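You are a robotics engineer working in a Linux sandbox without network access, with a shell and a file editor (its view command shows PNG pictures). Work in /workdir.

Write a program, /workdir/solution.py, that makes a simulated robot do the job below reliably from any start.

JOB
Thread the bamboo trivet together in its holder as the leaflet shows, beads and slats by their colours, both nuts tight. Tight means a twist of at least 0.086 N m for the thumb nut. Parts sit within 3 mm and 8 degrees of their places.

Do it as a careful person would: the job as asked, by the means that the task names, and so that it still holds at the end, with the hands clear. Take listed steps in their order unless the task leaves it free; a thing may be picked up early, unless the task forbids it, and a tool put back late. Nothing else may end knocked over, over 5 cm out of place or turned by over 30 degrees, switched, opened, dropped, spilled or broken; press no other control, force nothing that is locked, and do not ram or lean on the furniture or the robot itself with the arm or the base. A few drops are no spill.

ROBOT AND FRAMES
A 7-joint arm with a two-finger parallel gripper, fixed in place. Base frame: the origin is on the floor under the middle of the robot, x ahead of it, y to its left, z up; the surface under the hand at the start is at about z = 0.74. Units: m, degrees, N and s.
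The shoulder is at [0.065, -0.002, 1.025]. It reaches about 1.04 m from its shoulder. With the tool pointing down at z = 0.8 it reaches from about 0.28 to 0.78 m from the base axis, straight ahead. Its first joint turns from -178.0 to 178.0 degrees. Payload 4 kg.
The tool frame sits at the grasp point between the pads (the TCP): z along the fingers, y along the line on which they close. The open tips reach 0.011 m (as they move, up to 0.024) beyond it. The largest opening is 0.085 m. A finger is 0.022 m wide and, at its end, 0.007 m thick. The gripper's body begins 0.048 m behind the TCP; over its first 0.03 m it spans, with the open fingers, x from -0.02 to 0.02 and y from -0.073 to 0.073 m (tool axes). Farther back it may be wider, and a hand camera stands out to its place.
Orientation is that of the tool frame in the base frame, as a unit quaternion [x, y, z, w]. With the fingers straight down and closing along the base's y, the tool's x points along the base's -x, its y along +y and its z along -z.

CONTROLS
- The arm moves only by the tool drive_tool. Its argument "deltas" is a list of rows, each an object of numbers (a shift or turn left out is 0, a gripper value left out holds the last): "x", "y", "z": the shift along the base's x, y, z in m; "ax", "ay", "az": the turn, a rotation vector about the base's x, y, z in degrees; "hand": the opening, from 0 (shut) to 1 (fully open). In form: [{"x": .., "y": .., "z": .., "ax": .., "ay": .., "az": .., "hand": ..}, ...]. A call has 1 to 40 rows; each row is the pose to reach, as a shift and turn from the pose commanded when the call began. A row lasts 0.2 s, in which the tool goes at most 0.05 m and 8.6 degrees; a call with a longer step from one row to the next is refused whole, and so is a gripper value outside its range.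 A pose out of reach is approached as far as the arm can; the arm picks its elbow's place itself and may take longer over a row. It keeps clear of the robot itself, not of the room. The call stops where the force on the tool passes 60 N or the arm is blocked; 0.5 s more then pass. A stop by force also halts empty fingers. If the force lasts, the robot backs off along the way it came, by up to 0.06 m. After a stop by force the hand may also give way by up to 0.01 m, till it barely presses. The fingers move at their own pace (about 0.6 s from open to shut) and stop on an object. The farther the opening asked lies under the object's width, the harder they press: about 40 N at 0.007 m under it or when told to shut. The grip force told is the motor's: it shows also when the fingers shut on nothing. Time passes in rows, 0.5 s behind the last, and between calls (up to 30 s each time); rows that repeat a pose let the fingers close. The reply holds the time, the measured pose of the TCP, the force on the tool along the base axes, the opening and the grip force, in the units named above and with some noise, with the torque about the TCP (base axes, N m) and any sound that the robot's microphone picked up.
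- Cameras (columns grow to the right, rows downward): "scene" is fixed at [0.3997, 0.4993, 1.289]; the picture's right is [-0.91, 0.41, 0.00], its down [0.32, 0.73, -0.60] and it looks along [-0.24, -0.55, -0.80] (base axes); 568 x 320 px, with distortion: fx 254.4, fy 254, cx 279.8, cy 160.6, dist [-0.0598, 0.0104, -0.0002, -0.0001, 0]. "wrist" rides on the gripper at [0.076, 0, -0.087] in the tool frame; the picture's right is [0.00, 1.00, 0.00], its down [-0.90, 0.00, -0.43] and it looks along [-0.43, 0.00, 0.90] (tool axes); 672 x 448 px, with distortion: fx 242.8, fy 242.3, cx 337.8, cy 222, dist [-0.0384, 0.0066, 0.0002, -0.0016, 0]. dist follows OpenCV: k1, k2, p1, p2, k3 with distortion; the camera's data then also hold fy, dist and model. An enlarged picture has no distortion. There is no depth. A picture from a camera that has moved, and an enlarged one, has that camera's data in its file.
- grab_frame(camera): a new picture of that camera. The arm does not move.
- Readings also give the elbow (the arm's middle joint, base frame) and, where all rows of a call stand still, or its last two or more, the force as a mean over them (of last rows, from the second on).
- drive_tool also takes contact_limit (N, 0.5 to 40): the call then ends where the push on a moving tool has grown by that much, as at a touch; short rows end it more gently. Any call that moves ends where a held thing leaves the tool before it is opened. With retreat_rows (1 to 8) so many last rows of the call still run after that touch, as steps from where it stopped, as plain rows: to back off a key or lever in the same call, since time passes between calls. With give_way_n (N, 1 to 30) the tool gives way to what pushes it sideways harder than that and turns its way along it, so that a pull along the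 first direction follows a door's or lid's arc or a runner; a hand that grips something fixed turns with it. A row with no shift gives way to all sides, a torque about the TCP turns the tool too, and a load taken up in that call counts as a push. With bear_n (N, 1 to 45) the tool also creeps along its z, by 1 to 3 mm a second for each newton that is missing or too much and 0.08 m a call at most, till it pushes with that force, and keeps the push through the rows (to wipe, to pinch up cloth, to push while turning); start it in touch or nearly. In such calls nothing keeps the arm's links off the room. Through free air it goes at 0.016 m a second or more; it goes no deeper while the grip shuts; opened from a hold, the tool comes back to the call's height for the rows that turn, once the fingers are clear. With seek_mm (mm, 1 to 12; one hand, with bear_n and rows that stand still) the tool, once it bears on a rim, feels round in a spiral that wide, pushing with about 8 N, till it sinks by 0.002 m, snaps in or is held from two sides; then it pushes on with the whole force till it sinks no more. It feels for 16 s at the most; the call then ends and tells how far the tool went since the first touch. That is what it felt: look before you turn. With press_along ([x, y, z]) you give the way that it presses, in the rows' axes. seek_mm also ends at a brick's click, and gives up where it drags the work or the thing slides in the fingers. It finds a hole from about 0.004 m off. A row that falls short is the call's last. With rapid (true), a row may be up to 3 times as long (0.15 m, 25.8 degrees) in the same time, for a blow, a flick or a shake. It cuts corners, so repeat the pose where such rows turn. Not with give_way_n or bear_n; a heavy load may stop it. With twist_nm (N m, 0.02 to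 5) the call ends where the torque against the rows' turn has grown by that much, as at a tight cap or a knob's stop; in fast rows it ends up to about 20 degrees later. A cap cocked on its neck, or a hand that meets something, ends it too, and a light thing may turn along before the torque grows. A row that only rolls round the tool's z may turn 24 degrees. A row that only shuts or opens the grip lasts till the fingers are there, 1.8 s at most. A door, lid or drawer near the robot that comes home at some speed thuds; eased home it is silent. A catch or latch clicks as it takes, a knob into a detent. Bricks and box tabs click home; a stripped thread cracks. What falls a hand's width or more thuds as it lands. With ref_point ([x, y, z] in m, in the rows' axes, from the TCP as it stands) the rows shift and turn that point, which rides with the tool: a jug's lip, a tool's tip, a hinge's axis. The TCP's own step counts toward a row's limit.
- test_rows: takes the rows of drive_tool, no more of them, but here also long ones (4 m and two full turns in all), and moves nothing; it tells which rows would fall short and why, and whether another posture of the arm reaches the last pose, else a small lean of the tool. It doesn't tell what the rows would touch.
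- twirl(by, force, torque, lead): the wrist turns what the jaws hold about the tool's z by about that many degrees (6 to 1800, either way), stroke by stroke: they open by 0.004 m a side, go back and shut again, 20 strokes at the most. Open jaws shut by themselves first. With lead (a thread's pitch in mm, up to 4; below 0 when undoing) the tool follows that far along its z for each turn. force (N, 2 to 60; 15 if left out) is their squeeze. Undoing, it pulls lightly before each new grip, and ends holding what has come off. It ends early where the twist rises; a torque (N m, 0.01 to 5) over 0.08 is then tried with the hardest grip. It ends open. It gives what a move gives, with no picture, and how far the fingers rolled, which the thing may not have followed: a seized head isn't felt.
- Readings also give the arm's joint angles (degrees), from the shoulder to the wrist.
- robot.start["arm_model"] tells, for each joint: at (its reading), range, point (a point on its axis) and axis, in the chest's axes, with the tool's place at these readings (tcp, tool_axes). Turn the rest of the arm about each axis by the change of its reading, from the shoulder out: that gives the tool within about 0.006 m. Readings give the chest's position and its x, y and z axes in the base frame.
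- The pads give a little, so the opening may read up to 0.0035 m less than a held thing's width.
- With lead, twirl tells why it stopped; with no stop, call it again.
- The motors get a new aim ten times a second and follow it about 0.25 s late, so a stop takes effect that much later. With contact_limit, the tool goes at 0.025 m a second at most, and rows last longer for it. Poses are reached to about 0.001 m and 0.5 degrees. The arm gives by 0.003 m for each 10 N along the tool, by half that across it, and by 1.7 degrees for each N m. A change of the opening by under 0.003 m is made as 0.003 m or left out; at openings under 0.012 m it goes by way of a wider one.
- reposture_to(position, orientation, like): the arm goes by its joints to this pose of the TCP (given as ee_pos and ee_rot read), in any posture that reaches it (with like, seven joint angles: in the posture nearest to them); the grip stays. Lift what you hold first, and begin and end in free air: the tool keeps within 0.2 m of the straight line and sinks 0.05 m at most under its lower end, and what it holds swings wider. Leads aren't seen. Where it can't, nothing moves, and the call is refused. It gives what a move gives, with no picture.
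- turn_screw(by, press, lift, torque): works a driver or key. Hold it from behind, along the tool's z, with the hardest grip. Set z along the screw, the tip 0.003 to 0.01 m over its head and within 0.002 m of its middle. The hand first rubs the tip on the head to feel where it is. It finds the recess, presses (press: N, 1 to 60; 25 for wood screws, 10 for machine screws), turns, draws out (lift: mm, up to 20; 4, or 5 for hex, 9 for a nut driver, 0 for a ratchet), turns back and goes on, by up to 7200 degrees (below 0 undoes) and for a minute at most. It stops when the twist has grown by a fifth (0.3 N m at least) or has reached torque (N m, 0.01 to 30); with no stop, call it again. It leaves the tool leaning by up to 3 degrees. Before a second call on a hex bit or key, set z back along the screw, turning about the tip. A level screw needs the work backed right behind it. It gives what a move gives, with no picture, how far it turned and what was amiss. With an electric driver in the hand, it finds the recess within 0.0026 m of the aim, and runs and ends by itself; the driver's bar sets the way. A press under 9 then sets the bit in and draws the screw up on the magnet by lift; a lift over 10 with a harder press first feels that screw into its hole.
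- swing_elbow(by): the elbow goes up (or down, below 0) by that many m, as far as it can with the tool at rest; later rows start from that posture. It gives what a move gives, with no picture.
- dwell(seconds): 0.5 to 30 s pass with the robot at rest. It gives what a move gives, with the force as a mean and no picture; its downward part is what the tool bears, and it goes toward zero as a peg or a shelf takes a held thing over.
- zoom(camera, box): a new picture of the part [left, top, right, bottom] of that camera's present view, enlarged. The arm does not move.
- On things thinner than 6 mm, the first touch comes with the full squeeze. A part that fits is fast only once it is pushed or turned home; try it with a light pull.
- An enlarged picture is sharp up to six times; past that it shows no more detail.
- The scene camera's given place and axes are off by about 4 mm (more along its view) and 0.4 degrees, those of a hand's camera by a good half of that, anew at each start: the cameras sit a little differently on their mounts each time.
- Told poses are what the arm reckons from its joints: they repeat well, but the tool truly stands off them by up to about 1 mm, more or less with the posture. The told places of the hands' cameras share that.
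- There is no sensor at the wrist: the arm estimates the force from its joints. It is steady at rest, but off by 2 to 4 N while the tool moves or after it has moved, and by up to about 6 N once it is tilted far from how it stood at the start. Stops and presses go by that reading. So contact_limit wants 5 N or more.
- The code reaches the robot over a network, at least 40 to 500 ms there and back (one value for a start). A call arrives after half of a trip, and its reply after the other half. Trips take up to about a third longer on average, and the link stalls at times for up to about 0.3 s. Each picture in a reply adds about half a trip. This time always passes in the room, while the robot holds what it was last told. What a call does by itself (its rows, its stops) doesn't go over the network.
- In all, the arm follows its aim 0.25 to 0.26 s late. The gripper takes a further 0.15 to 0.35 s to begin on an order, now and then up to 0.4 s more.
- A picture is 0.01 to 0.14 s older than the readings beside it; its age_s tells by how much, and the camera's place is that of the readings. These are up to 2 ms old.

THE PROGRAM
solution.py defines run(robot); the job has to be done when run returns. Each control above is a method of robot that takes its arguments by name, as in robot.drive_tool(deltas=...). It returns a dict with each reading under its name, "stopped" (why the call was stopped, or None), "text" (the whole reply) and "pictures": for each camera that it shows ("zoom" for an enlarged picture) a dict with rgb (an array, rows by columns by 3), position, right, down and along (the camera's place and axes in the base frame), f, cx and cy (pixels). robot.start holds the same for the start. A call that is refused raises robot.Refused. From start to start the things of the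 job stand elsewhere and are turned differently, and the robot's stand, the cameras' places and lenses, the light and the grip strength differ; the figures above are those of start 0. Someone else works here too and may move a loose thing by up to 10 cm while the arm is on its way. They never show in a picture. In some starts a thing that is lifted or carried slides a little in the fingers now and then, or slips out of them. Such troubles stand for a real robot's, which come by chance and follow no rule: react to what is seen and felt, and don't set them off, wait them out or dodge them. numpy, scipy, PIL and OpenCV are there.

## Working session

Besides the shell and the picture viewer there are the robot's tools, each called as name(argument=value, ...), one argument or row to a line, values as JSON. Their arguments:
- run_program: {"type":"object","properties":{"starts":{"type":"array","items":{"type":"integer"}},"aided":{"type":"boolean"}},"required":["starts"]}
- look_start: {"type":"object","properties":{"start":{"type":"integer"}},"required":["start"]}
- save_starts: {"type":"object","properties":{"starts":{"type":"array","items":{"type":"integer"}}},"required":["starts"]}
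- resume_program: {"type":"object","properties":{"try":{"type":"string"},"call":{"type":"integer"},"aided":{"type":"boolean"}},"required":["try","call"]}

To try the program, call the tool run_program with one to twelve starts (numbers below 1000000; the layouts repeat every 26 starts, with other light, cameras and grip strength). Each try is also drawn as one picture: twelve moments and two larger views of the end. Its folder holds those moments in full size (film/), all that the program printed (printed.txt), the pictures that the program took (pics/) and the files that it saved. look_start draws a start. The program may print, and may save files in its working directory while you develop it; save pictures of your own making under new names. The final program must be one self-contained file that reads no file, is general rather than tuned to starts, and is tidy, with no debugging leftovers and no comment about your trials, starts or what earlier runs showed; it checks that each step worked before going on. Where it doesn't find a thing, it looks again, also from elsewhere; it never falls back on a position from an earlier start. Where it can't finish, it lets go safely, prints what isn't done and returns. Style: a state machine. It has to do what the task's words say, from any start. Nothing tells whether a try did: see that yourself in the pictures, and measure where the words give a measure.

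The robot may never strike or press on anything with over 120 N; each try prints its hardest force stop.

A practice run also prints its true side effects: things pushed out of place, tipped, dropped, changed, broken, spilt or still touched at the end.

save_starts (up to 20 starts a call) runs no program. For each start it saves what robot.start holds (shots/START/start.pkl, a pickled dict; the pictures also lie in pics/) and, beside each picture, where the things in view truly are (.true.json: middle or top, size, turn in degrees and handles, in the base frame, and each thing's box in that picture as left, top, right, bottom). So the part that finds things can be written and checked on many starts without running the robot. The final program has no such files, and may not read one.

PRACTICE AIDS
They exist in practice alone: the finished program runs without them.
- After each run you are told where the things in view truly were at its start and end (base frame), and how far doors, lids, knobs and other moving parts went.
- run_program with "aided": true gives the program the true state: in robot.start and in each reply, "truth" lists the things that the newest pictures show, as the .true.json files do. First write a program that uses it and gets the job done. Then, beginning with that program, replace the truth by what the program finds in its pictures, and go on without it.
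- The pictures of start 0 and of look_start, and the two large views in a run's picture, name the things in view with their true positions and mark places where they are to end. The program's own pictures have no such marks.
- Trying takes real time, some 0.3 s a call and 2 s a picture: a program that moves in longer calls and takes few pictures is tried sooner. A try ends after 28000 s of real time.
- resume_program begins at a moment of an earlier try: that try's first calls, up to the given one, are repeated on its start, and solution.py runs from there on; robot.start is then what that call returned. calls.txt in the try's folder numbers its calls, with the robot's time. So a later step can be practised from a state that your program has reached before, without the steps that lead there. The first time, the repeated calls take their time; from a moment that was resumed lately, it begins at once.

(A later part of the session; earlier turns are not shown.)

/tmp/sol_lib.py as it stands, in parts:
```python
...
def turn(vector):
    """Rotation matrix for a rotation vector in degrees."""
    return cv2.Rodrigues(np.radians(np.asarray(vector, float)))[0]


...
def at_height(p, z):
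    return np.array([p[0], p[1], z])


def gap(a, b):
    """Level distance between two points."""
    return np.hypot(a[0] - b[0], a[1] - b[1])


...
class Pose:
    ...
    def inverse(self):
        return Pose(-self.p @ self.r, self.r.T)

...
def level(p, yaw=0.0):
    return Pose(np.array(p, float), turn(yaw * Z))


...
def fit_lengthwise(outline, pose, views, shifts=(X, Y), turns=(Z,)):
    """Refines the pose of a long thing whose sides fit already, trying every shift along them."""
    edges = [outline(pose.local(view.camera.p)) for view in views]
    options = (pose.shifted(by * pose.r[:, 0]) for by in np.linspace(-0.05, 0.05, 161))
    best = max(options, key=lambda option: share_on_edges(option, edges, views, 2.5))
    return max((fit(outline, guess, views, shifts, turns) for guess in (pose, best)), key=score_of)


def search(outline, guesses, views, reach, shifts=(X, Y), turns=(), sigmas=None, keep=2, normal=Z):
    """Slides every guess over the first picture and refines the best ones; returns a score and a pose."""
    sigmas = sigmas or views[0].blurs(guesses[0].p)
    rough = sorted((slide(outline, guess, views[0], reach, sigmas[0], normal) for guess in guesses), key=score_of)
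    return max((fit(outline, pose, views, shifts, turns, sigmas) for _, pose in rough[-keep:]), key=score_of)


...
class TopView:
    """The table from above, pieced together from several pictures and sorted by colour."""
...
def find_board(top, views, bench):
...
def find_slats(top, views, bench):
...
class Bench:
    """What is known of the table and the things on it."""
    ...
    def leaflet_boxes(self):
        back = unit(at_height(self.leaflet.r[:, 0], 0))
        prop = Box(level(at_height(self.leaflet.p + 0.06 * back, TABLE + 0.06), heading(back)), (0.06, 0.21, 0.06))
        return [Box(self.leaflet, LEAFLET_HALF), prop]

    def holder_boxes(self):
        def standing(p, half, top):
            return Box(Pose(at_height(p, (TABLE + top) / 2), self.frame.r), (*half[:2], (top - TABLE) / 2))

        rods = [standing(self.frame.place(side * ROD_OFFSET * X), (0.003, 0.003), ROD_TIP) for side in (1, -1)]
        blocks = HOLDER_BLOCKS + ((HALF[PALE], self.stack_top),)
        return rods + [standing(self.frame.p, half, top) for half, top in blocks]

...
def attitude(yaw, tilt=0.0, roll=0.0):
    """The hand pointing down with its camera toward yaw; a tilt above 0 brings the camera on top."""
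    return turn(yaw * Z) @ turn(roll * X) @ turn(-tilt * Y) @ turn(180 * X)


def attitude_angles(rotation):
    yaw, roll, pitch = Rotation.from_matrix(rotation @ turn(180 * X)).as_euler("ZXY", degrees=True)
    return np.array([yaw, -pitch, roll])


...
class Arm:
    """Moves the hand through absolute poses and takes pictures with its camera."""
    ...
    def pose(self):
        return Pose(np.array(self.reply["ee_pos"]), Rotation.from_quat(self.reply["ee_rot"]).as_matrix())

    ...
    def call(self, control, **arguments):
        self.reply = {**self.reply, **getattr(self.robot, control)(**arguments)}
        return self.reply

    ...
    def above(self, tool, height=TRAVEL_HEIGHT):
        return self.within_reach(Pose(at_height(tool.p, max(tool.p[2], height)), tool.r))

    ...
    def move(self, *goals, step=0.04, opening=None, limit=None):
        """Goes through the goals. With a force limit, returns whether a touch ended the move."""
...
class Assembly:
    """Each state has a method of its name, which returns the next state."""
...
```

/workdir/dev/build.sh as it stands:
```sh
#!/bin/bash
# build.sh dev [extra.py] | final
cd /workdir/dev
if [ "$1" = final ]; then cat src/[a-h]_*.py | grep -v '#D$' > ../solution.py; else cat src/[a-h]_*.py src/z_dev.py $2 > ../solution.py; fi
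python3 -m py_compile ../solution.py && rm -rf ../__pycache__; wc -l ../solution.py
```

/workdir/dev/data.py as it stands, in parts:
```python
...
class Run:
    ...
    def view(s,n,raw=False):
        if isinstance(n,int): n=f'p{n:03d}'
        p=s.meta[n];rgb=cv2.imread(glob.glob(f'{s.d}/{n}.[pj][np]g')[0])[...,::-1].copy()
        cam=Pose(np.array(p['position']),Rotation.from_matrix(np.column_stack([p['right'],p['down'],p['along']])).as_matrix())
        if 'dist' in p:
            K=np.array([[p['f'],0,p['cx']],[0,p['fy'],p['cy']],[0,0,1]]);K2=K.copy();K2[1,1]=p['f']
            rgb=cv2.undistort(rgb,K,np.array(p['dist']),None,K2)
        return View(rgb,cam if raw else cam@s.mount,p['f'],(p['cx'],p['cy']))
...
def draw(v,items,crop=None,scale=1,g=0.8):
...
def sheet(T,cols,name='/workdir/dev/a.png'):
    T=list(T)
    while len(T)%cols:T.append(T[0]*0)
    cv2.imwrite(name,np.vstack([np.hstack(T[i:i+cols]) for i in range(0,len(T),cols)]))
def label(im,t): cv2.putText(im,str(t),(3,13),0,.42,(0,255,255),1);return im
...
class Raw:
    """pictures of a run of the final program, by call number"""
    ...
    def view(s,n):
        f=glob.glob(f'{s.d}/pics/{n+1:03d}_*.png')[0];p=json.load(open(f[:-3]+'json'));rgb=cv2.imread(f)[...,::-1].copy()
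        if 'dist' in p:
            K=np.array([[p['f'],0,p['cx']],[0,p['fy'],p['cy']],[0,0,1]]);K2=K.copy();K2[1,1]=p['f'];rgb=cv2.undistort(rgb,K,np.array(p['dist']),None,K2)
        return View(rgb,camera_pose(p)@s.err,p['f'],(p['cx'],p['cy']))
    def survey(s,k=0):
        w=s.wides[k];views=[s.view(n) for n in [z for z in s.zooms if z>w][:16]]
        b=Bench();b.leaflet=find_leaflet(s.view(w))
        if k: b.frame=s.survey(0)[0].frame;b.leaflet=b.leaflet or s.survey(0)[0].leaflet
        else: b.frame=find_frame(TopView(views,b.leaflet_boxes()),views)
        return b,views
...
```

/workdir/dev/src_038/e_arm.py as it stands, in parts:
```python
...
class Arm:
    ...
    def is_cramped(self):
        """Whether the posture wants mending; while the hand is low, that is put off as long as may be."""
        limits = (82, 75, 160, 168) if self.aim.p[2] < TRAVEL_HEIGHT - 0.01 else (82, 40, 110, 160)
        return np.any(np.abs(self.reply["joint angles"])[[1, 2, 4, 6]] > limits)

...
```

```bash
cd /workdir/dev; cat > t37.py <<'E'
from data import *
import sys
r=Raw(sys.argv[1]);a,b=int(sys.argv[2]),int(sys.argv[3])
print('wides',r.wides,'last',r.zooms[-1])
sv=set()
for w in r.wides: sv|=set([z for z in r.zooms if z>w][:16])
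T=[]
for n in [z for z in r.zooms if z not in sv and a<=z<=b][:int(sys.argv[4]) if len(sys.argv)>4 else 30]:
    v=r.view(n);t=v.camera@r.err.inverse()@r.arm.mount.inverse()
    print(n,t.p.round(3).tolist(),attitude_angles(t.r).round(0))
    T.append(label(cv2.resize(draw(v,[]),(300,200),interpolation=cv2.INTER_AREA),n))
sheet(T,5)
E
python3 t37.py 038_start5211 380 520 20
```

```text
wides [5] last 831
384 [0.45, -0.141, 0.96] [-20.  37.   0.]
389 [0.782, -0.502, 0.808] [-61.  52.  -0.]
393 [0.797, -0.526, 0.807] [-61.  52.  -0.]
397 [0.784, -0.502, 0.807] [-61.  52.  -0.]
401 [0.798, -0.528, 0.809] [-61.  52.   0.]
405 [0.783, -0.502, 0.808] [-61.  52.  -0.]
410 [0.797, -0.527, 0.808] [-61.  52.  -0.]
414 [0.783, -0.501, 0.808] [-61.  52.  -0.]
418 [0.797, -0.527, 0.808] [-61.  52.   0.]
422 [0.783, -0.502, 0.807] [-61.  52.  -0.]
426 [0.797, -0.527, 0.809] [-61.  52.  -0.]
430 [0.783, -0.502, 0.809] [-61.  52.  -0.]
435 [0.797, -0.526, 0.807] [-61.  52.   0.]
439 [0.784, -0.502, 0.809] [-61.  52.   0.]
443 [0.797, -0.528, 0.809] [-61.  52.   0.]
447 [0.784, -0.502, 0.809] [-61.  52.   0.]
451 [0.798, -0.527, 0.808] [-61.  52.  -0.]
456 [0.784, -0.502, 0.807] [-61.  52.  -0.]
460 [0.797, -0.528, 0.808] [-61.  52.   0.]
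464 [0.784, -0.501, 0.808] [-61.  52.   0.]
```

View /workdir/dev/a.png

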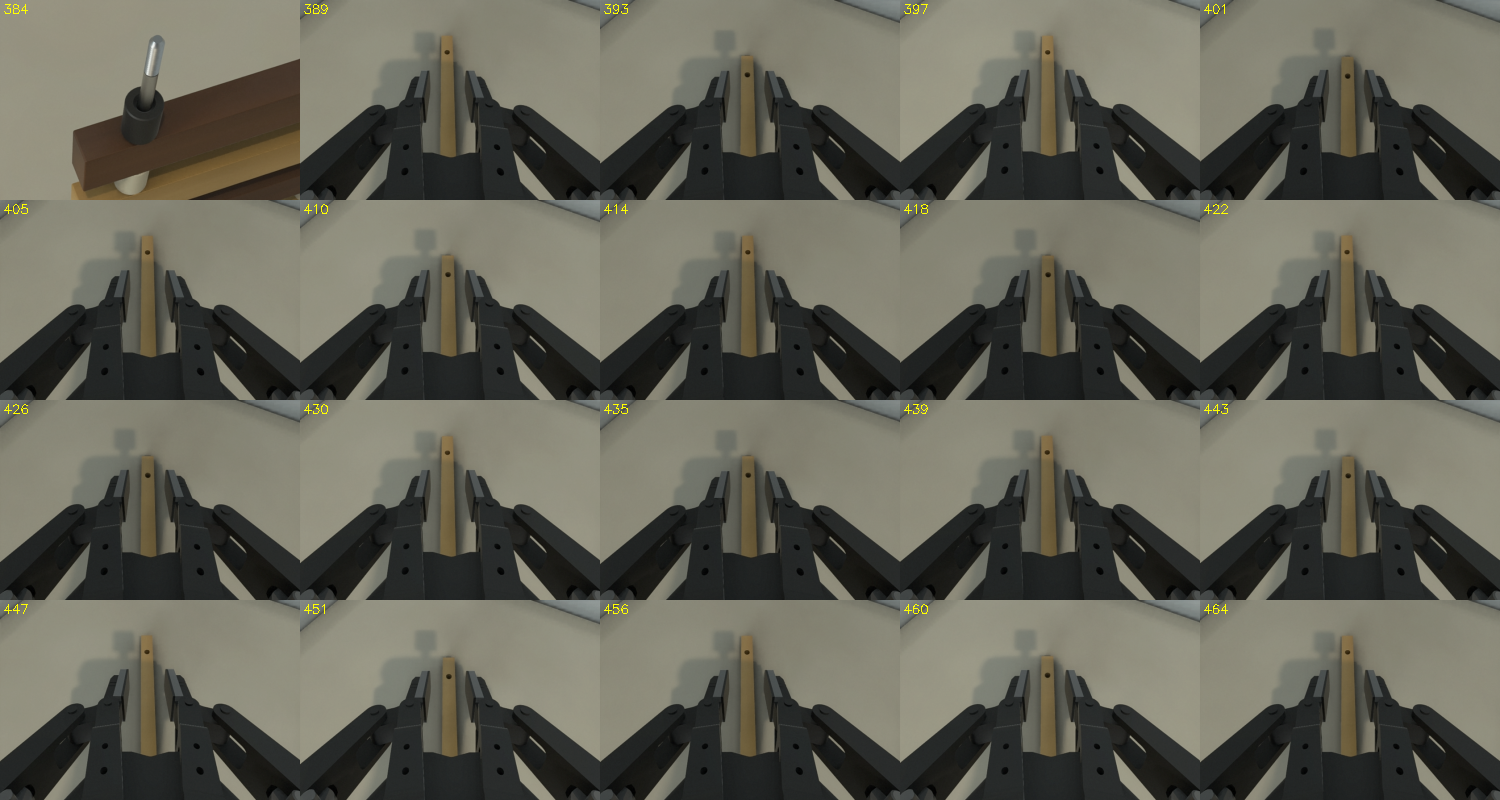

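```bash
cd /workdir/dev; cat > t38.py <<'E'
from data import *
r=Raw('038_start5211')
b,views=r.survey(0)
top=TopView(views,b.leaflet_boxes()+b.holder_boxes());b.board=find_board(top,views,b)
ps=find_slats(top,views,b)
for p in ps: print(p.kind,p.pose.p.round(4).tolist(),p.turns_needed,round(p.score,2))
part=min(ps,key=lambda p:gap(p.pose.p,(.785,-.507)))
T=[]
for n in (389,393,397,401):
    view=r.view(n)
    guesses = [Pose(part.pose.p, turn(yaw * Z) @ part.pose.r) for yaw in np.linspace(-6, 6, 13)]
    s1,p1=search(slat_outline,guesses,[view],.009,turns=[Z])
    s2,p2=fit_lengthwise(slat_outline,p1,[view])
    print(n,round(s1,2),p1.p.round(4).tolist(),round(s2,2),p2.p.round(4).tolist());part.pose=p2
    T.append(draw(view,[(slat_outline,p1,(0,0,255)),(slat_outline,p2)],crop=(360,800),scale=2))
sheet(T,4)
E
python3 t38.py; cp a.png b.png; python3 t37.py 038_start5201 200 400 25
```

```text
dark slat [0.6458, -0.547, 0.75] 0 0.93
pale slat [0.411, -0.4161, 0.75] 0 0.88
dark slat [0.5982, -0.5119, 0.75] 0 0.85
pale slat [0.7885, -0.509, 0.75] 0 0.81
389 0.66 [0.7864, -0.5099, 0.75] 0.74 [0.7995, -0.5336, 0.75]
393 0.52 [0.797, -0.5292, 0.75] 0.72 [0.786, -0.5093, 0.75]
397 0.66 [0.7865, -0.5101, 0.75] 0.73 [0.8003, -0.535, 0.75]
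401 0.52 [0.8045, -0.5428, 0.75] 0.72 [0.7861, -0.5098, 0.75]
wides [6, 75, 322, 347, 372, 401, 425, 449, 473, 500, 529, 553, 577] last 597
202 [0.582, -0.168, 0.994] [-0. 37.  0.]
205 [0.564, -0.167, 0.95] [-0. 37.  0.]
216 [0.423, -0.116, 0.898] [47. 20.  0.]
220 [0.42, -0.451, 0.807] [-29.   0.   0.]
228 [0.59, -0.224, 0.993] [-90.   0.   0.]
229 [0.59, -0.224, 0.993] [-90.   0.   0.]
230 [0.59, -0.224, 0.993] [-90.   0.   0.]
232 [0.573, -0.115, 0.947] [-90.  -0.   0.]
234 [0.573, -0.224, 0.947] [-90.  -0.   0.]
243 [0.445, -0.142, 0.908] [10. 37.  0.]
247 [0.677, 0.304, 0.808] [26. 37.  0.]
255 [0.582, -0.276, 0.994] [ 0. 37.  0.]
257 [0.564, -0.276, 0.949] [ 0. 37.  0.]
265 [0.446, -0.193, 0.925] [-27.  37.   0.]
269 [0.808, 0.038, 0.808] [ 3. 37.  0.]
280 [0.583, -0.166, 0.994] [-0. 37.  0.]
282 [0.564, -0.166, 0.949] [-0. 37.  0.]
289 [0.445, -0.088, 0.925] [17. 37.  0.]
294 [0.651, -0.38, 0.807] [ 82. -38.   0.]
309 [0.571, -0.4, 0.878] [-127.  -38.    0.]
396 [0.575, -0.395, 0.808] [114. -38.  -0.]
```

View /workdir/dev/b.png

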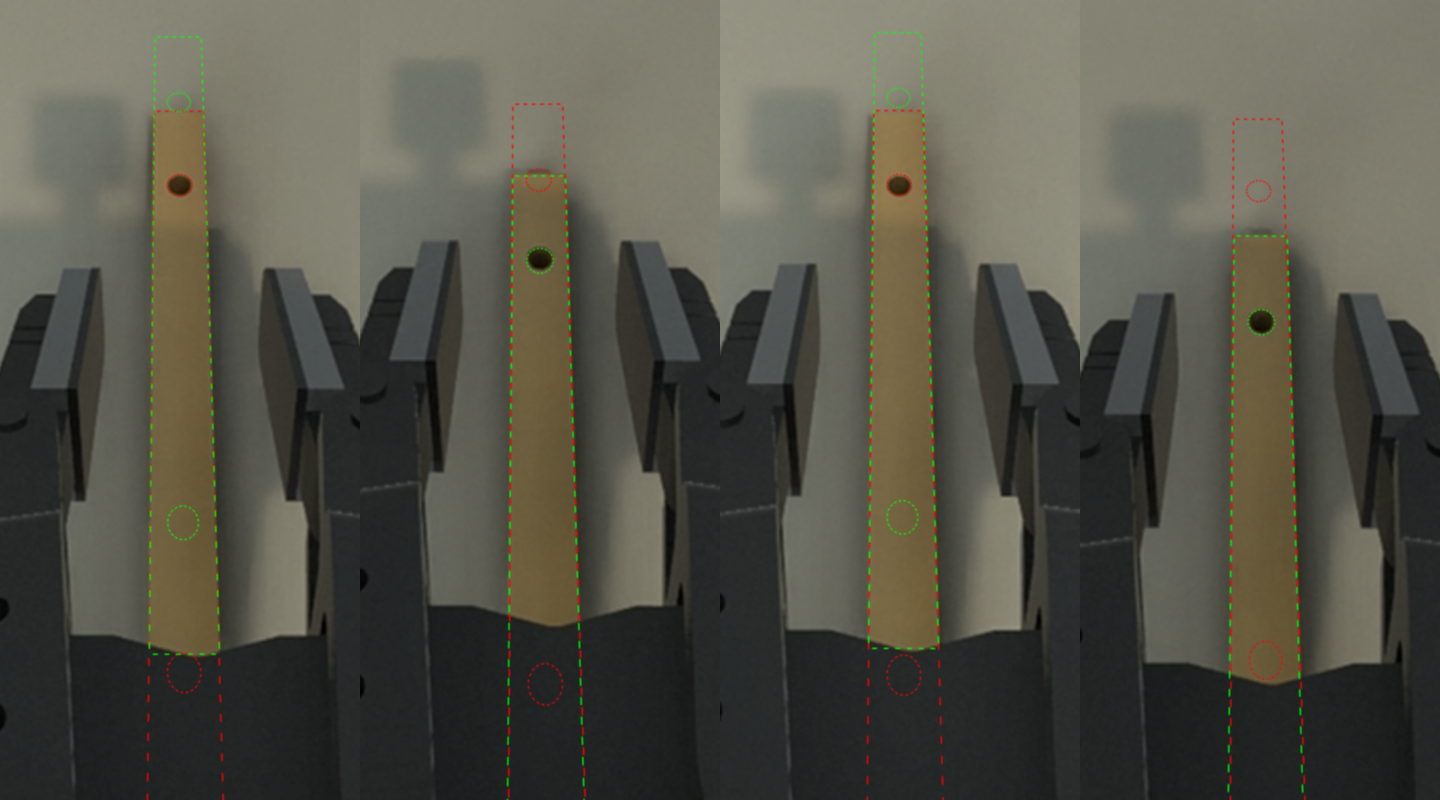

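View /workdir/dev/a.png

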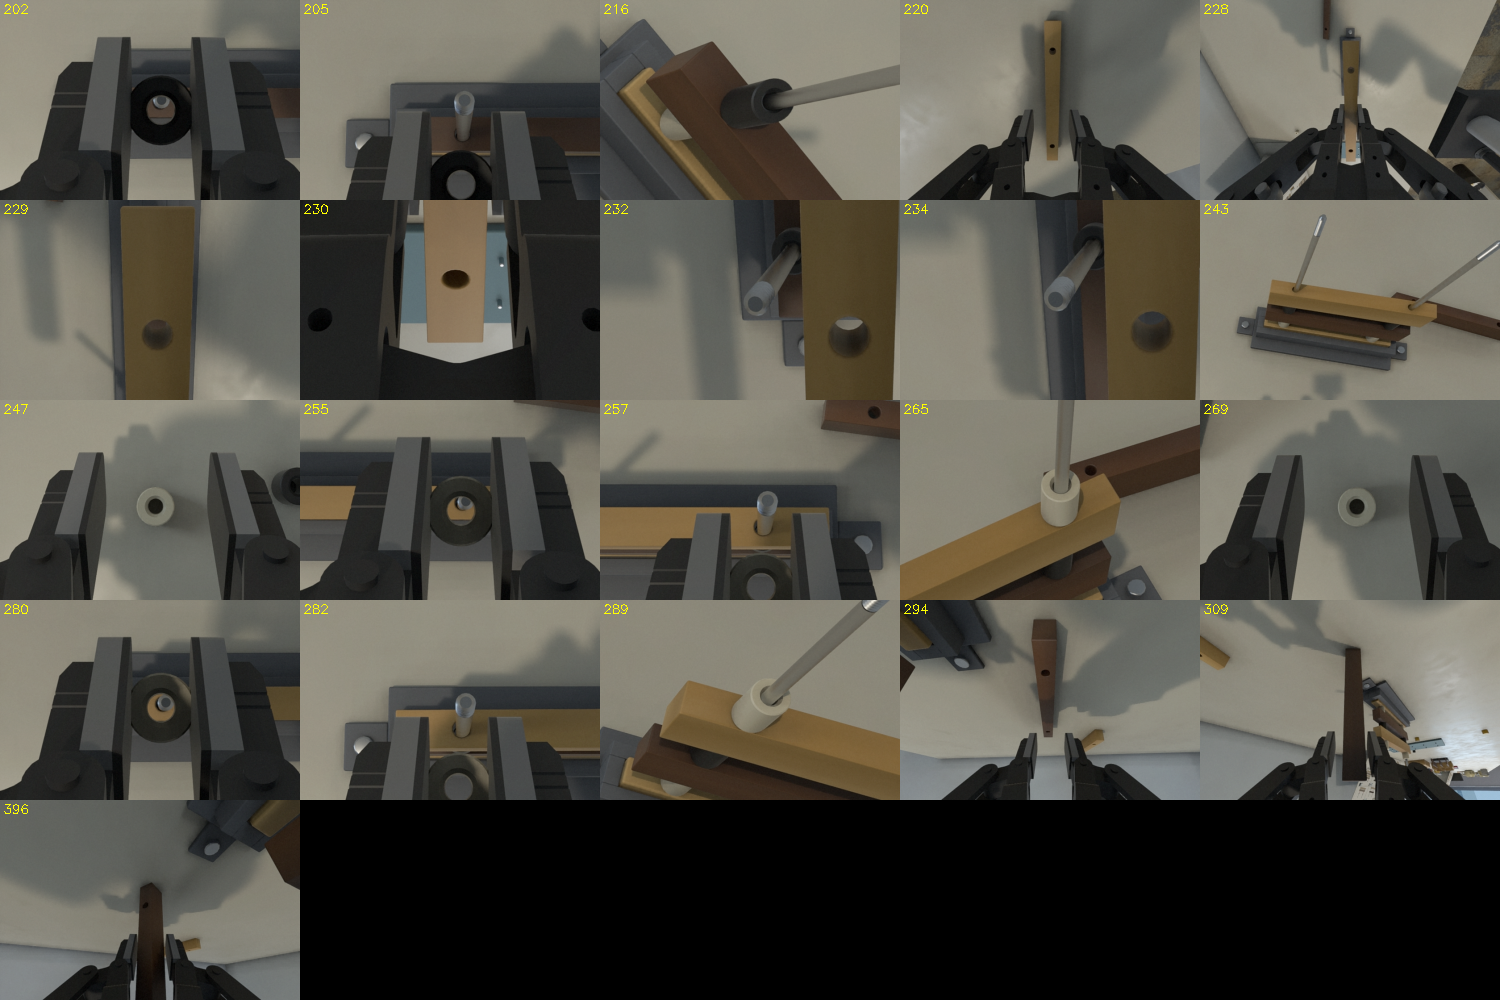

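```bash
cd /workdir/dev; python3 t37.py 038_start5218 405 470 15; cp a.png b.png; sed -n 384,432p ../runs/038_start5218/calls.txt | tr '\n' ';'; echo; python3 t37.py 038_start5208 255 600 15
```

```text
wides [5, 35, 496] last 598
406 [0.521, -0.225, 0.948] [-90.  -0.   0.]
413 [0.395, -0.151, 0.975] [ 7. 37. -0.]
417 [0.453, 0.226, 0.814] [30. -0. -0.]
425 [0.54, -0.284, 0.994] [20.  0.  0.]
427 [0.519, -0.266, 0.946] [20.  0.  0.]
429 [0.536, -0.311, 0.947] [20.  0.  0.]
459 [0.395, -0.201, 0.994] [-31.  37.  -0.]
470 [0.395, -0.2, 0.994] [-30.  37.   0.]
384 701.9 s zoom;385 703.3 s drive_tool;386 703.4 s zoom;387 704.8 s drive_tool;388 704.9 s zoom;389 706.7 s drive_tool;390 708.8 s drive_tool;391 714.4 s drive_tool;392 715.8 s drive_tool;393 717.2 s drive_tool;394 718.4 s drive_tool;395 789.8 s twirl;396 791.0 s drive_tool;397 861.4 s twirl;398 862.6 s drive_tool;399 887.8 s twirl;400 889.0 s drive_tool;401 903.5 s twirl;402 904.7 s drive_tool;403 927.9 s twirl;404 929.1 s drive_tool;405 943.9 s twirl;406 945.1 s drive_tool;407 960.5 s twirl;408 961.6 s drive_tool;409 977.0 s twirl;410 978.6 s dwell;411 980.4 s drive_tool;412 981.4 s drive_tool;413 986.2 s drive_tool;414 986.3 s zoom;415 990.5 s drive_tool;416 991.6 s drive_tool;417 998.8 s reposture_to;418 1000.0 s drive_tool;419 1001.4 s drive_tool;420 1003.8 s drive_tool;421 1015.5 s twirl;422 1016.9 s drive_tool;423 1019.6 s reposture_to;424 1022.4 s drive_tool;425 1022.5 s zoom;426 1025.6 s drive_tool;427 1027.4 s drive_tool;428 1027.5 s zoom;429 1029.2 s drive_tool;430 1031.0 s drive_tool;431 1032.8 s drive_tool;432 1034.2 s drive_tool;
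wides [5, 297, 327, 359, 386, 410, 434, 458, 482, 509, 532, 556] last 576
261 [0.369, -0.117, 0.932] [45. 20. -0.]
269 [0.433, -0.334, 0.806] [-72.  52.   0.]
289 [0.439, -0.341, 0.875] [-11.  52.  -0.]
322 [0.437, -0.342, 0.875] [-8. 52. -0.]
354 [0.436, -0.343, 0.875] [-8. 52. -0.]
```

View /workdir/dev/a.png

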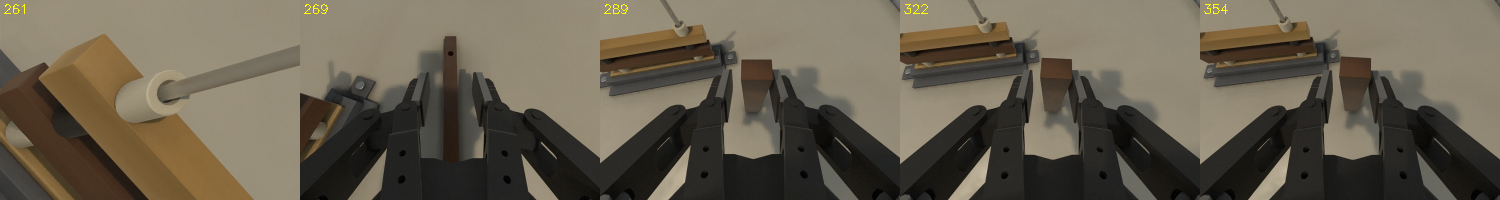

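View /workdir/dev/b.png

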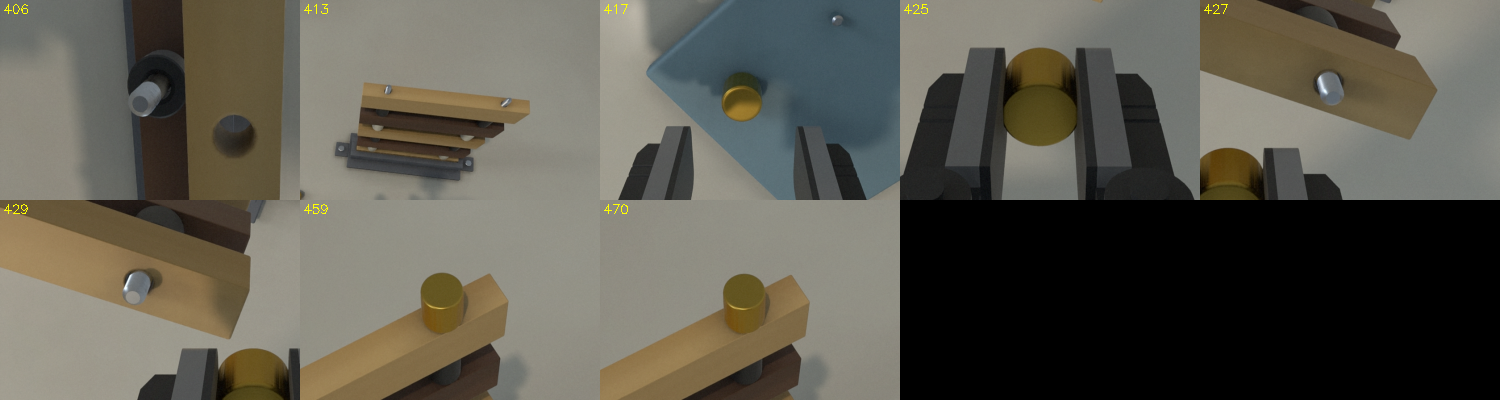

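```bash
cd /workdir/runs; grep -h "twirl" 02[6-9]_*/log.txt 031_*/log.txt 2>/dev/null | sed -e 's/ q \[[^]]*\]//' | cut -c1-420 | tail -12; echo; for d in 030_* 032_* 033_* 038_*; do echo -n "$d: "; awk '{if($4=="twirl") printf "%d ", $2-p; p=$2}' $d/calls.txt; echo; done
```

```text
  #481 1030 twirl 0 [589.2, -179.3, 932.4] [150.1, -0.7, 0.4] F [-0.4, 0.9, 0.0] w 0.0241 0 fingers rolled: 950.0 strokes: 6
  #483 1102 twirl 0 [588.6, -178.9, 932.3] [150.5, 0.1, -0.4] F [0.1, 1.3, 0.9] w 0.0238 0.1 fingers rolled: 900.0 strokes: 6
  #485 1129 twirl 0 [590.2, -178.6, 929.8] [-122.5, 0.4, 0.0] F [-0.1, 0.9, -1.6] w 0.0238 0.1 fingers rolled: 144.0 strokes: 3 stopped: the twist at the wrist rose to the torque asked for
  #487 1142 twirl 0 [590.2, -179.1, 929.7] [-126.3, 0.1, 0.1] F [1.2, -0.5, -0.2] w 0.0227 0 fingers rolled: 2.0 strokes: 2 stopped: the twist at the wrist rose to the torque asked for
  #512 1263 twirl 0 [589.9, -69.4, 931.3] [159.7, -0.3, -0.1] F [0.3, 0.4, 0.1] w 0.0238 0.1 fingers rolled: 940.0 strokes: 6
  #514 1335 twirl 0 [590.0, -69.2, 931.1] [159.1, 0.3, -0.4] F [-0.2, 1.3, 1.3] w 0.0238 0 fingers rolled: 900.0 strokes: 6
  #516 1362 twirl 0 [590.0, -69.8, 929.0] [-140.7, -0.2, -0.2] F [-1.0, 0.7, 0.3] w 0.0227 0 fingers rolled: 143.0 strokes: 3 stopped: the twist at the wrist rose to the torque asked for
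  #518 1375 twirl 0 [590.3, -69.0, 929.9] [-145.9, -0.1, -0.1] F [0.9, 0.5, 0.5] w 0.0227 0.1 fingers rolled: 2.0 strokes: 2 stopped: the twist at the wrist rose to the torque asked for
  #29 1030 twirl 0 [539.3, -279.4, 935.8] [145.8, -0.8, 0.2] F [0.4, -0.2, 0.8] w 0.0228 0.2 fingers rolled: 790.0 strokes: 5
  #31 1101 twirl 0 [540.7, -279.2, 930.7] [145.7, -0.5, 0.3] F [0.6, -1.7, 0.8] w 0.0228 0 fingers rolled: 900.0 strokes: 6
  #33 1142 twirl 0 [541.2, -279.0, 931.0] [-143.4, -0.5, 0.2] F [1.0, 0.0, -0.3] w 0.0228 0 fingers rolled: 322.0 strokes: 4 stopped: the twist at the wrist rose to the torque asked for
  #35 1155 twirl 0 [540.9, -279.0, 929.4] [-149.0, 0.1, 0.3] F [0.9, -1.2, 0.5] w 0.0228 0 fingers rolled: 2.0 strokes: 2 stopped: the twist at the wrist rose to the torque asked for

030_start1047: 
030_start1048: 73 70 25 11 71 70 25 11 
030_start1050: 71 70 25 11 59 70 38 11 
030_start1051: 71 70 25 11 72 70 25 11 
030_start1052: 71 70 26 11 71 70 26 11 
030_start1053: 71 70 25 11 72 70 24 11 
030_start1054: 71 70 26 12 71 70 27 11 
030_start1056: 71 70 25 11 70 70 25 11 
030_start1057: 72 70 25 11 72 70 25 11 
030_start1058: 71 70 25 11 71 70 25 11 
030_start1059: 
030_start1060: 71 70 25 11 71 70 26 11 
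032_start2080: 71 70 25 11 71 70 25 11 
032_start2081: 71 70 26 11 72 70 26 11 
032_start2082: 72 70 25 11 59 70 38 11 
032_start2083: 71 70 27 11 72 70 26 11 
032_start2084: 71 71 25 11 72 70 25 11 
032_start2087: 70 70 26 11 71 70 25 11 
032_start2099: 71 71 28 20 71 70 25 11 
032_start2101: 71 70 26 11 71 70 25 11 
032_start2102: 71 70 26 11 71 70 25 11 
032_start2103: 71 70 26 11 70 71 25 11 
032_start2104: 71 70 26 11 72 70 26 11 
032_start2105: 71 70 26 11 71 70 26 11 
033_start2085: 71 70 25 11 71 70 25 11 
033_start2086: 71 71 25 11 71 70 26 11 
033_start2088: 71 70 26 11 72 70 25 11 
033_start2089: 72 71 25 11 60 70 38 20 
033_start2090: 71 70 26 11 59 71 39 13 
033_start2091: 71 70 26 13 71 70 35 13 
033_start2092: 72 70 25 11 
033_start2093: 71 70 25 11 59 70 38 11 
033_start2094: 72 70 25 11 70 71 34 11 
033_start2095: 71 70 25 11 71 71 25 11 
033_start2096: 71 70 28 20 71 71 27 20 
033_start2097: 71 70 24 11 71 70 25 11 
038_start5200: 72 71 25 11 71 71 25 11 
038_start5201: 
038_start5203: 71 70 26 11 71 70 26 11 
038_start5206: 71 70 25 11 71 70 34 11 
038_start5208: 
038_start5211: 
038_start5212: 71 70 25 11 59 70 39 11 
038_start5214: 71 71 26 11 70 70 26 11 
038_start5217: 72 70 25 11 71 71 25 11 
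038_start5218: 71 70 25 14 23 14 15 15 11 60 70 47 14 13 
038_start5220: 72 70 25 11 72 70 25 11 
038_start5222: 59 71 39 11 59 70 37 11 
```

```bash
cd /workdir/dev; cat t27.py; cat s5.py; nproc; ls ../shots | tr '\n' ' '
```

```text
"""all first surveys against the layout's truth"""
from data import *
import re,time
from multiprocessing import Pool
cv2.setNumThreads(1)
K=pickle.load(open('known.pkl','rb'));SMALL='-s' in sys.argv
def one(d):
    t0=time.time()
    if os.path.exists(d+'/log.txt'):
        r=Run(d);b=r.bench();N=[k for k in r.names(0,40)];w=[i for i,k in enumerate(N) if 'dist' in r.meta[k]][0];views=[r.view(k) for k in N[w+1:w+17]]
        b.frame=find_frame(TopView(views,b.leaflet_boxes()),views)
    else: r=Raw(d);b,views=r.survey()
    T=K[r.n%26];top=TopView(views,b.leaflet_boxes()+b.holder_boxes())
    b.board=find_board(top,views,b);b.parts=find_slats(top,views,b)
    P=b.parts+(find_small_parts(views,b,b.large_boxes()) if SMALL else [])
    o=d[14:]
    o+=''.join(f" MISS {t['name']} {t['centre']}" for t in T if t['name'] in (HALF if SMALL else SLATS) and not any(p.kind==t['name'] and gap(p.pose.p,t['centre'])<.011 for p in P))
    o+=''.join(f" FALSE {p.kind} {p.pose.p*1000} {p.score:.2f}" for p in P if not any(p.kind==t['name'] and gap(p.pose.p,t['centre'])<.011 for t in T))
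    return o+f' {time.time()-t0:.0f}s'
with Pool(2) as p:
    for R in p.imap(one,sorted(sum((glob.glob(f'/workdir/runs/{a}*') for a in sys.argv[1:]),[]))): print(R,end='\n' if 'MISS' in R or 'FALSE' in R else '; ')
LIMIT = 5200
def SETUP(job):
    """practice only: every part falls once, at a random row of a carry"""
    spy, arm = job.robot, job.arm
    rng = np.random.default_rng(int(spy.start['pictures']['wrist']['rgb'].sum()))
    dropped, call, carrying = set(), arm.call, [False]
    go = job.go
    def carry(goal, opening=None):
        carrying[0] = arm.holding and len(job.todo) not in dropped
        try: go(goal, opening)
        finally: carrying[0] = False
    def faulty(control, **k):
        rows = k.get('deltas', [])
        if carrying[0] and control == 'drive_tool' and len(rows) > 3 and 'contact_limit' not in k:
            dropped.add(len(job.todo)); carrying[0] = False
            n = int(rng.integers(1, max(2, int(.75 * len(rows)))))
            rows = rows[:n] + [{**r, 'hand': .3} for r in [rows[n]] * 4] + [{**rows[n], 'hand': 0.0}] * 4
            r = call(control, deltas=rows); dbg('DROP', job.kind, r['ee_pos'])
            r['stopped'] = 'staged fall'
            return r
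        return call(control, **k)
    job.go, arm.call = carry, faulty
    import builtins
    globals()['print'] = lambda *a, **k: None if not k and ('staged' in a[0] or 'not on the rods' in a[0]) else builtins.print(*a, **k)
2
0 1 10 1047 1048 1050 1051 1052 1053 1054 1056 1057 1058 1059 1060 11 12 13 14 15 16 17 18 19 2 20 2092 21 22 23 24 25 3 4 5 5201 5208 5211 5218 6 7 8 9 
```

```bash
cd /workdir/dev; cat > r2.py <<'E'
def RESUME(spy):
    job = spy.job = Assembly.__new__(Assembly)
    import types
    arm = job.arm = Arm.__new__(Arm); arm.robot, arm.reply = spy, spy.start; arm.aim = arm.pose
    arm.mount_error = level((0, 0, 0)); arm.shoulder = np.array([.065, 0, 1.025]); job.bench = Bench()
    p = arm.pose.p.copy(); print('at', p, spy.start['joint angles'])
    for i in range(7):
        r = arm.call('twirl', by=1800, torque=.13, lead=.8); arm.aim = arm.pose
        print(r['text'].replace('\n', ' | '))
        around = Pose(at_height(p, .9295), attitude(attitude_angles(arm.aim.r)[0]))
        arm.move(arm.above(around, arm.aim.p[2]), around, step=.01)
E
./build.sh dev r2.py
```

```text
1674 ../solution.py
```

resume_program(
  try="038_start5218",
  call=398,
  aided=true,
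)

```text
start 5218: the program ran to its end; ended at 1016 s after 14 calls; force stops 0; side effects: none; picture: runs/040_start5218/film.png
truly, at the start (base frame, m): cream bead middle [0.719, 0.207, 0.747], turned -31.0 degrees; dark slat middle [0.671, -0.342, 0.75], turned -108.0 degrees; black bead middle [0.52, 0.184, 0.755], turned 29.0 degrees; black bead middle [0.534, 0.124, 0.755], turned 103.0 degrees; pale slat middle [0.426, -0.415, 0.75], turned -88.0 degrees; cream bead middle [0.593, 0.15, 0.755], turned 0.0 degrees; cream bead middle [0.572, 0.108, 0.755], turned -118.0 degrees; dark slat middle [0.544, -0.428, 0.75], turned 62.0 degrees; black bead middle [0.496, 0.214, 0.755], turned -19.0 degrees; black bead middle [0.474, 0.045, 0.747], turned -60.0 degrees; pale slat middle [0.78, -0.454, 0.75], turned 178.0 degrees; thumb nut middle [0.454, 0.229, 0.754], turned -19.0 degrees; thumb nut middle [0.453, -0.061, 0.746], turned 71.0 degrees; bead board middle [0.531, 0.176, 0.747], turned -109.0 degrees
truly, at the end (base frame, m): dark slat middle [0.54, -0.225, 0.79], turned -90.0 degrees; black bead middle [0.54, -0.28, 0.875], turned 67.0 degrees; pale slat middle [0.54, -0.224, 0.824], turned -90.0 degrees; dark slat middle [0.54, -0.224, 0.858], turned 90.0 degrees; pale slat middle [0.54, -0.225, 0.892], turned 89.0 degrees; thumb nut middle [0.54, -0.28, 0.908], turned -63.0 degrees; thumb nut middle [0.453, -0.061, 0.746], turned 71.0 degrees; trivet frame middle [0.54, -0.225, 0.827], turned -90.0 degrees
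0.0] | mean force: [0.87, 0.04, -0.04] | torque: [0.18, 0.01, 0.01] | grip_width: 0.024 | grip_force: 0.1 | joint angles: [-24.6, 38.9, 10.8, 72.5, -7.3, 69.5, -15.0] | elbow: [0.299, -0.1149, 1.352] | chest position: [0.0, -0.0002, 1.025] | chest axes: [[1.0, 0.0, 0.0], [0.0, 1.0, 0.0], [0.0, 0.0, 1.0]] | fingers rolled: 50.0 | strokes: 2 | stopped: the twist at the wrist rose to the torque asked for
clock: 954.2 | ee_pos: [0.5399, -0.2792, 0.9293] | ee_rot: [0.899, -0.439, 0.001, 0.0] | wrist_force: [-0.6, 1.0, -0.2] | mean force: [-0.64, 0.96, -0.32] | torque: [-0.09, -0.08, -0.1] | grip_width: 0.0232 | grip_force: 0.2 | joint angles: [-24.2, 38.6, 11.3, 73.3, -7.6, 68.7, -16.2] | elbow: [0.2981, -0.113, 1.353] | chest position: [0.0, -0.0002, 1.025] | chest axes: [[1.0, 0.0, 0.0], [0.0, 1.0, 0.0], [0.0, 0.0, 1.0]] | fingers rolled: 171.0 | strokes: 4 | stopped: the twist at the wrist rose to the torque asked for
clock: 971.4 | ee_pos: [0.5406, -0.279, 0.9294] | ee_rot: [0.901, -0.434, 0.0, 0.0] | wrist_force: [0.2, 0.6, -0.3] | mean force: [0.14, 0.54, -0.25] | torque: [0.04, 0.02, 0.04] | grip_width: 0.024 | grip_force: 0.1 | joint angles: [-24.1, 38.7, 11.3, 73.0, -7.6, 69.0, -15.6] | elbow: [0.2988, -0.113, 1.352] | chest position: [0.0, -0.0002, 1.025] | chest axes: [[1.0, 0.0, 0.0], [0.0, 1.0, 0.0], [0.0, 0.0, 1.0]] | fingers rolled: 59.0 | strokes: 2 | stopped: the twist at the wrist rose to the torque asked for
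clock: 999.0 | ee_pos: [0.5406, -0.2795, 0.9301] | ee_rot: [0.894, -0.449, -0.001, -0.002] | wrist_force: [0.0, 0.6, -0.9] | mean force: [-0.04, 0.61, -0.87] | torque: [-0.03, 0.09, 0.21] | grip_width: 0.0232 | grip_force: 0.1 | joint angles: [-24.1, 38.8, 11.7, 72.7, -8.0, 69.3, -17.2] | elbow: [0.2988, -0.113, 1.352] | chest position: [0.0, -0.0002, 1.025] | chest axes: [[1.0, 0.0, 0.0], [0.0, 1.0, 0.0], [0.0, 0.0, 1.0]] | fingers rolled: 171.0 | strokes: 4 | stopped: the twist at the wrist rose to the torque asked for
clock: 1015.0 | ee_pos: [0.5403, -0.2795, 0.9289] | ee_rot: [-0.551, 0.835, -0.002, -0.002] | wrist_force: [-0.5, 0.3, -0.4] | mean force: [-0.5, 0.34, -0.4] | torque: [-0.02, 0.0, 0.01] | grip_width: 0.024 | grip_force: 0.1 | joint angles: [-15.9, 39.9, 26.6, 73.7, -17.5, 70.2, -70.2] | elbow: [0.3201, -0.0798, 1.3459] | chest position: [0.0, -0.0002, 1.025] | chest axes: [[1.0, 0.0, 0.0], [0.0, 1.0, 0.0], [0.0, 0.0, 1.0]] | fingers rolled: 50.0 | strokes: 2 | stopped: the twist at the wrist rose to the torque asked for
```

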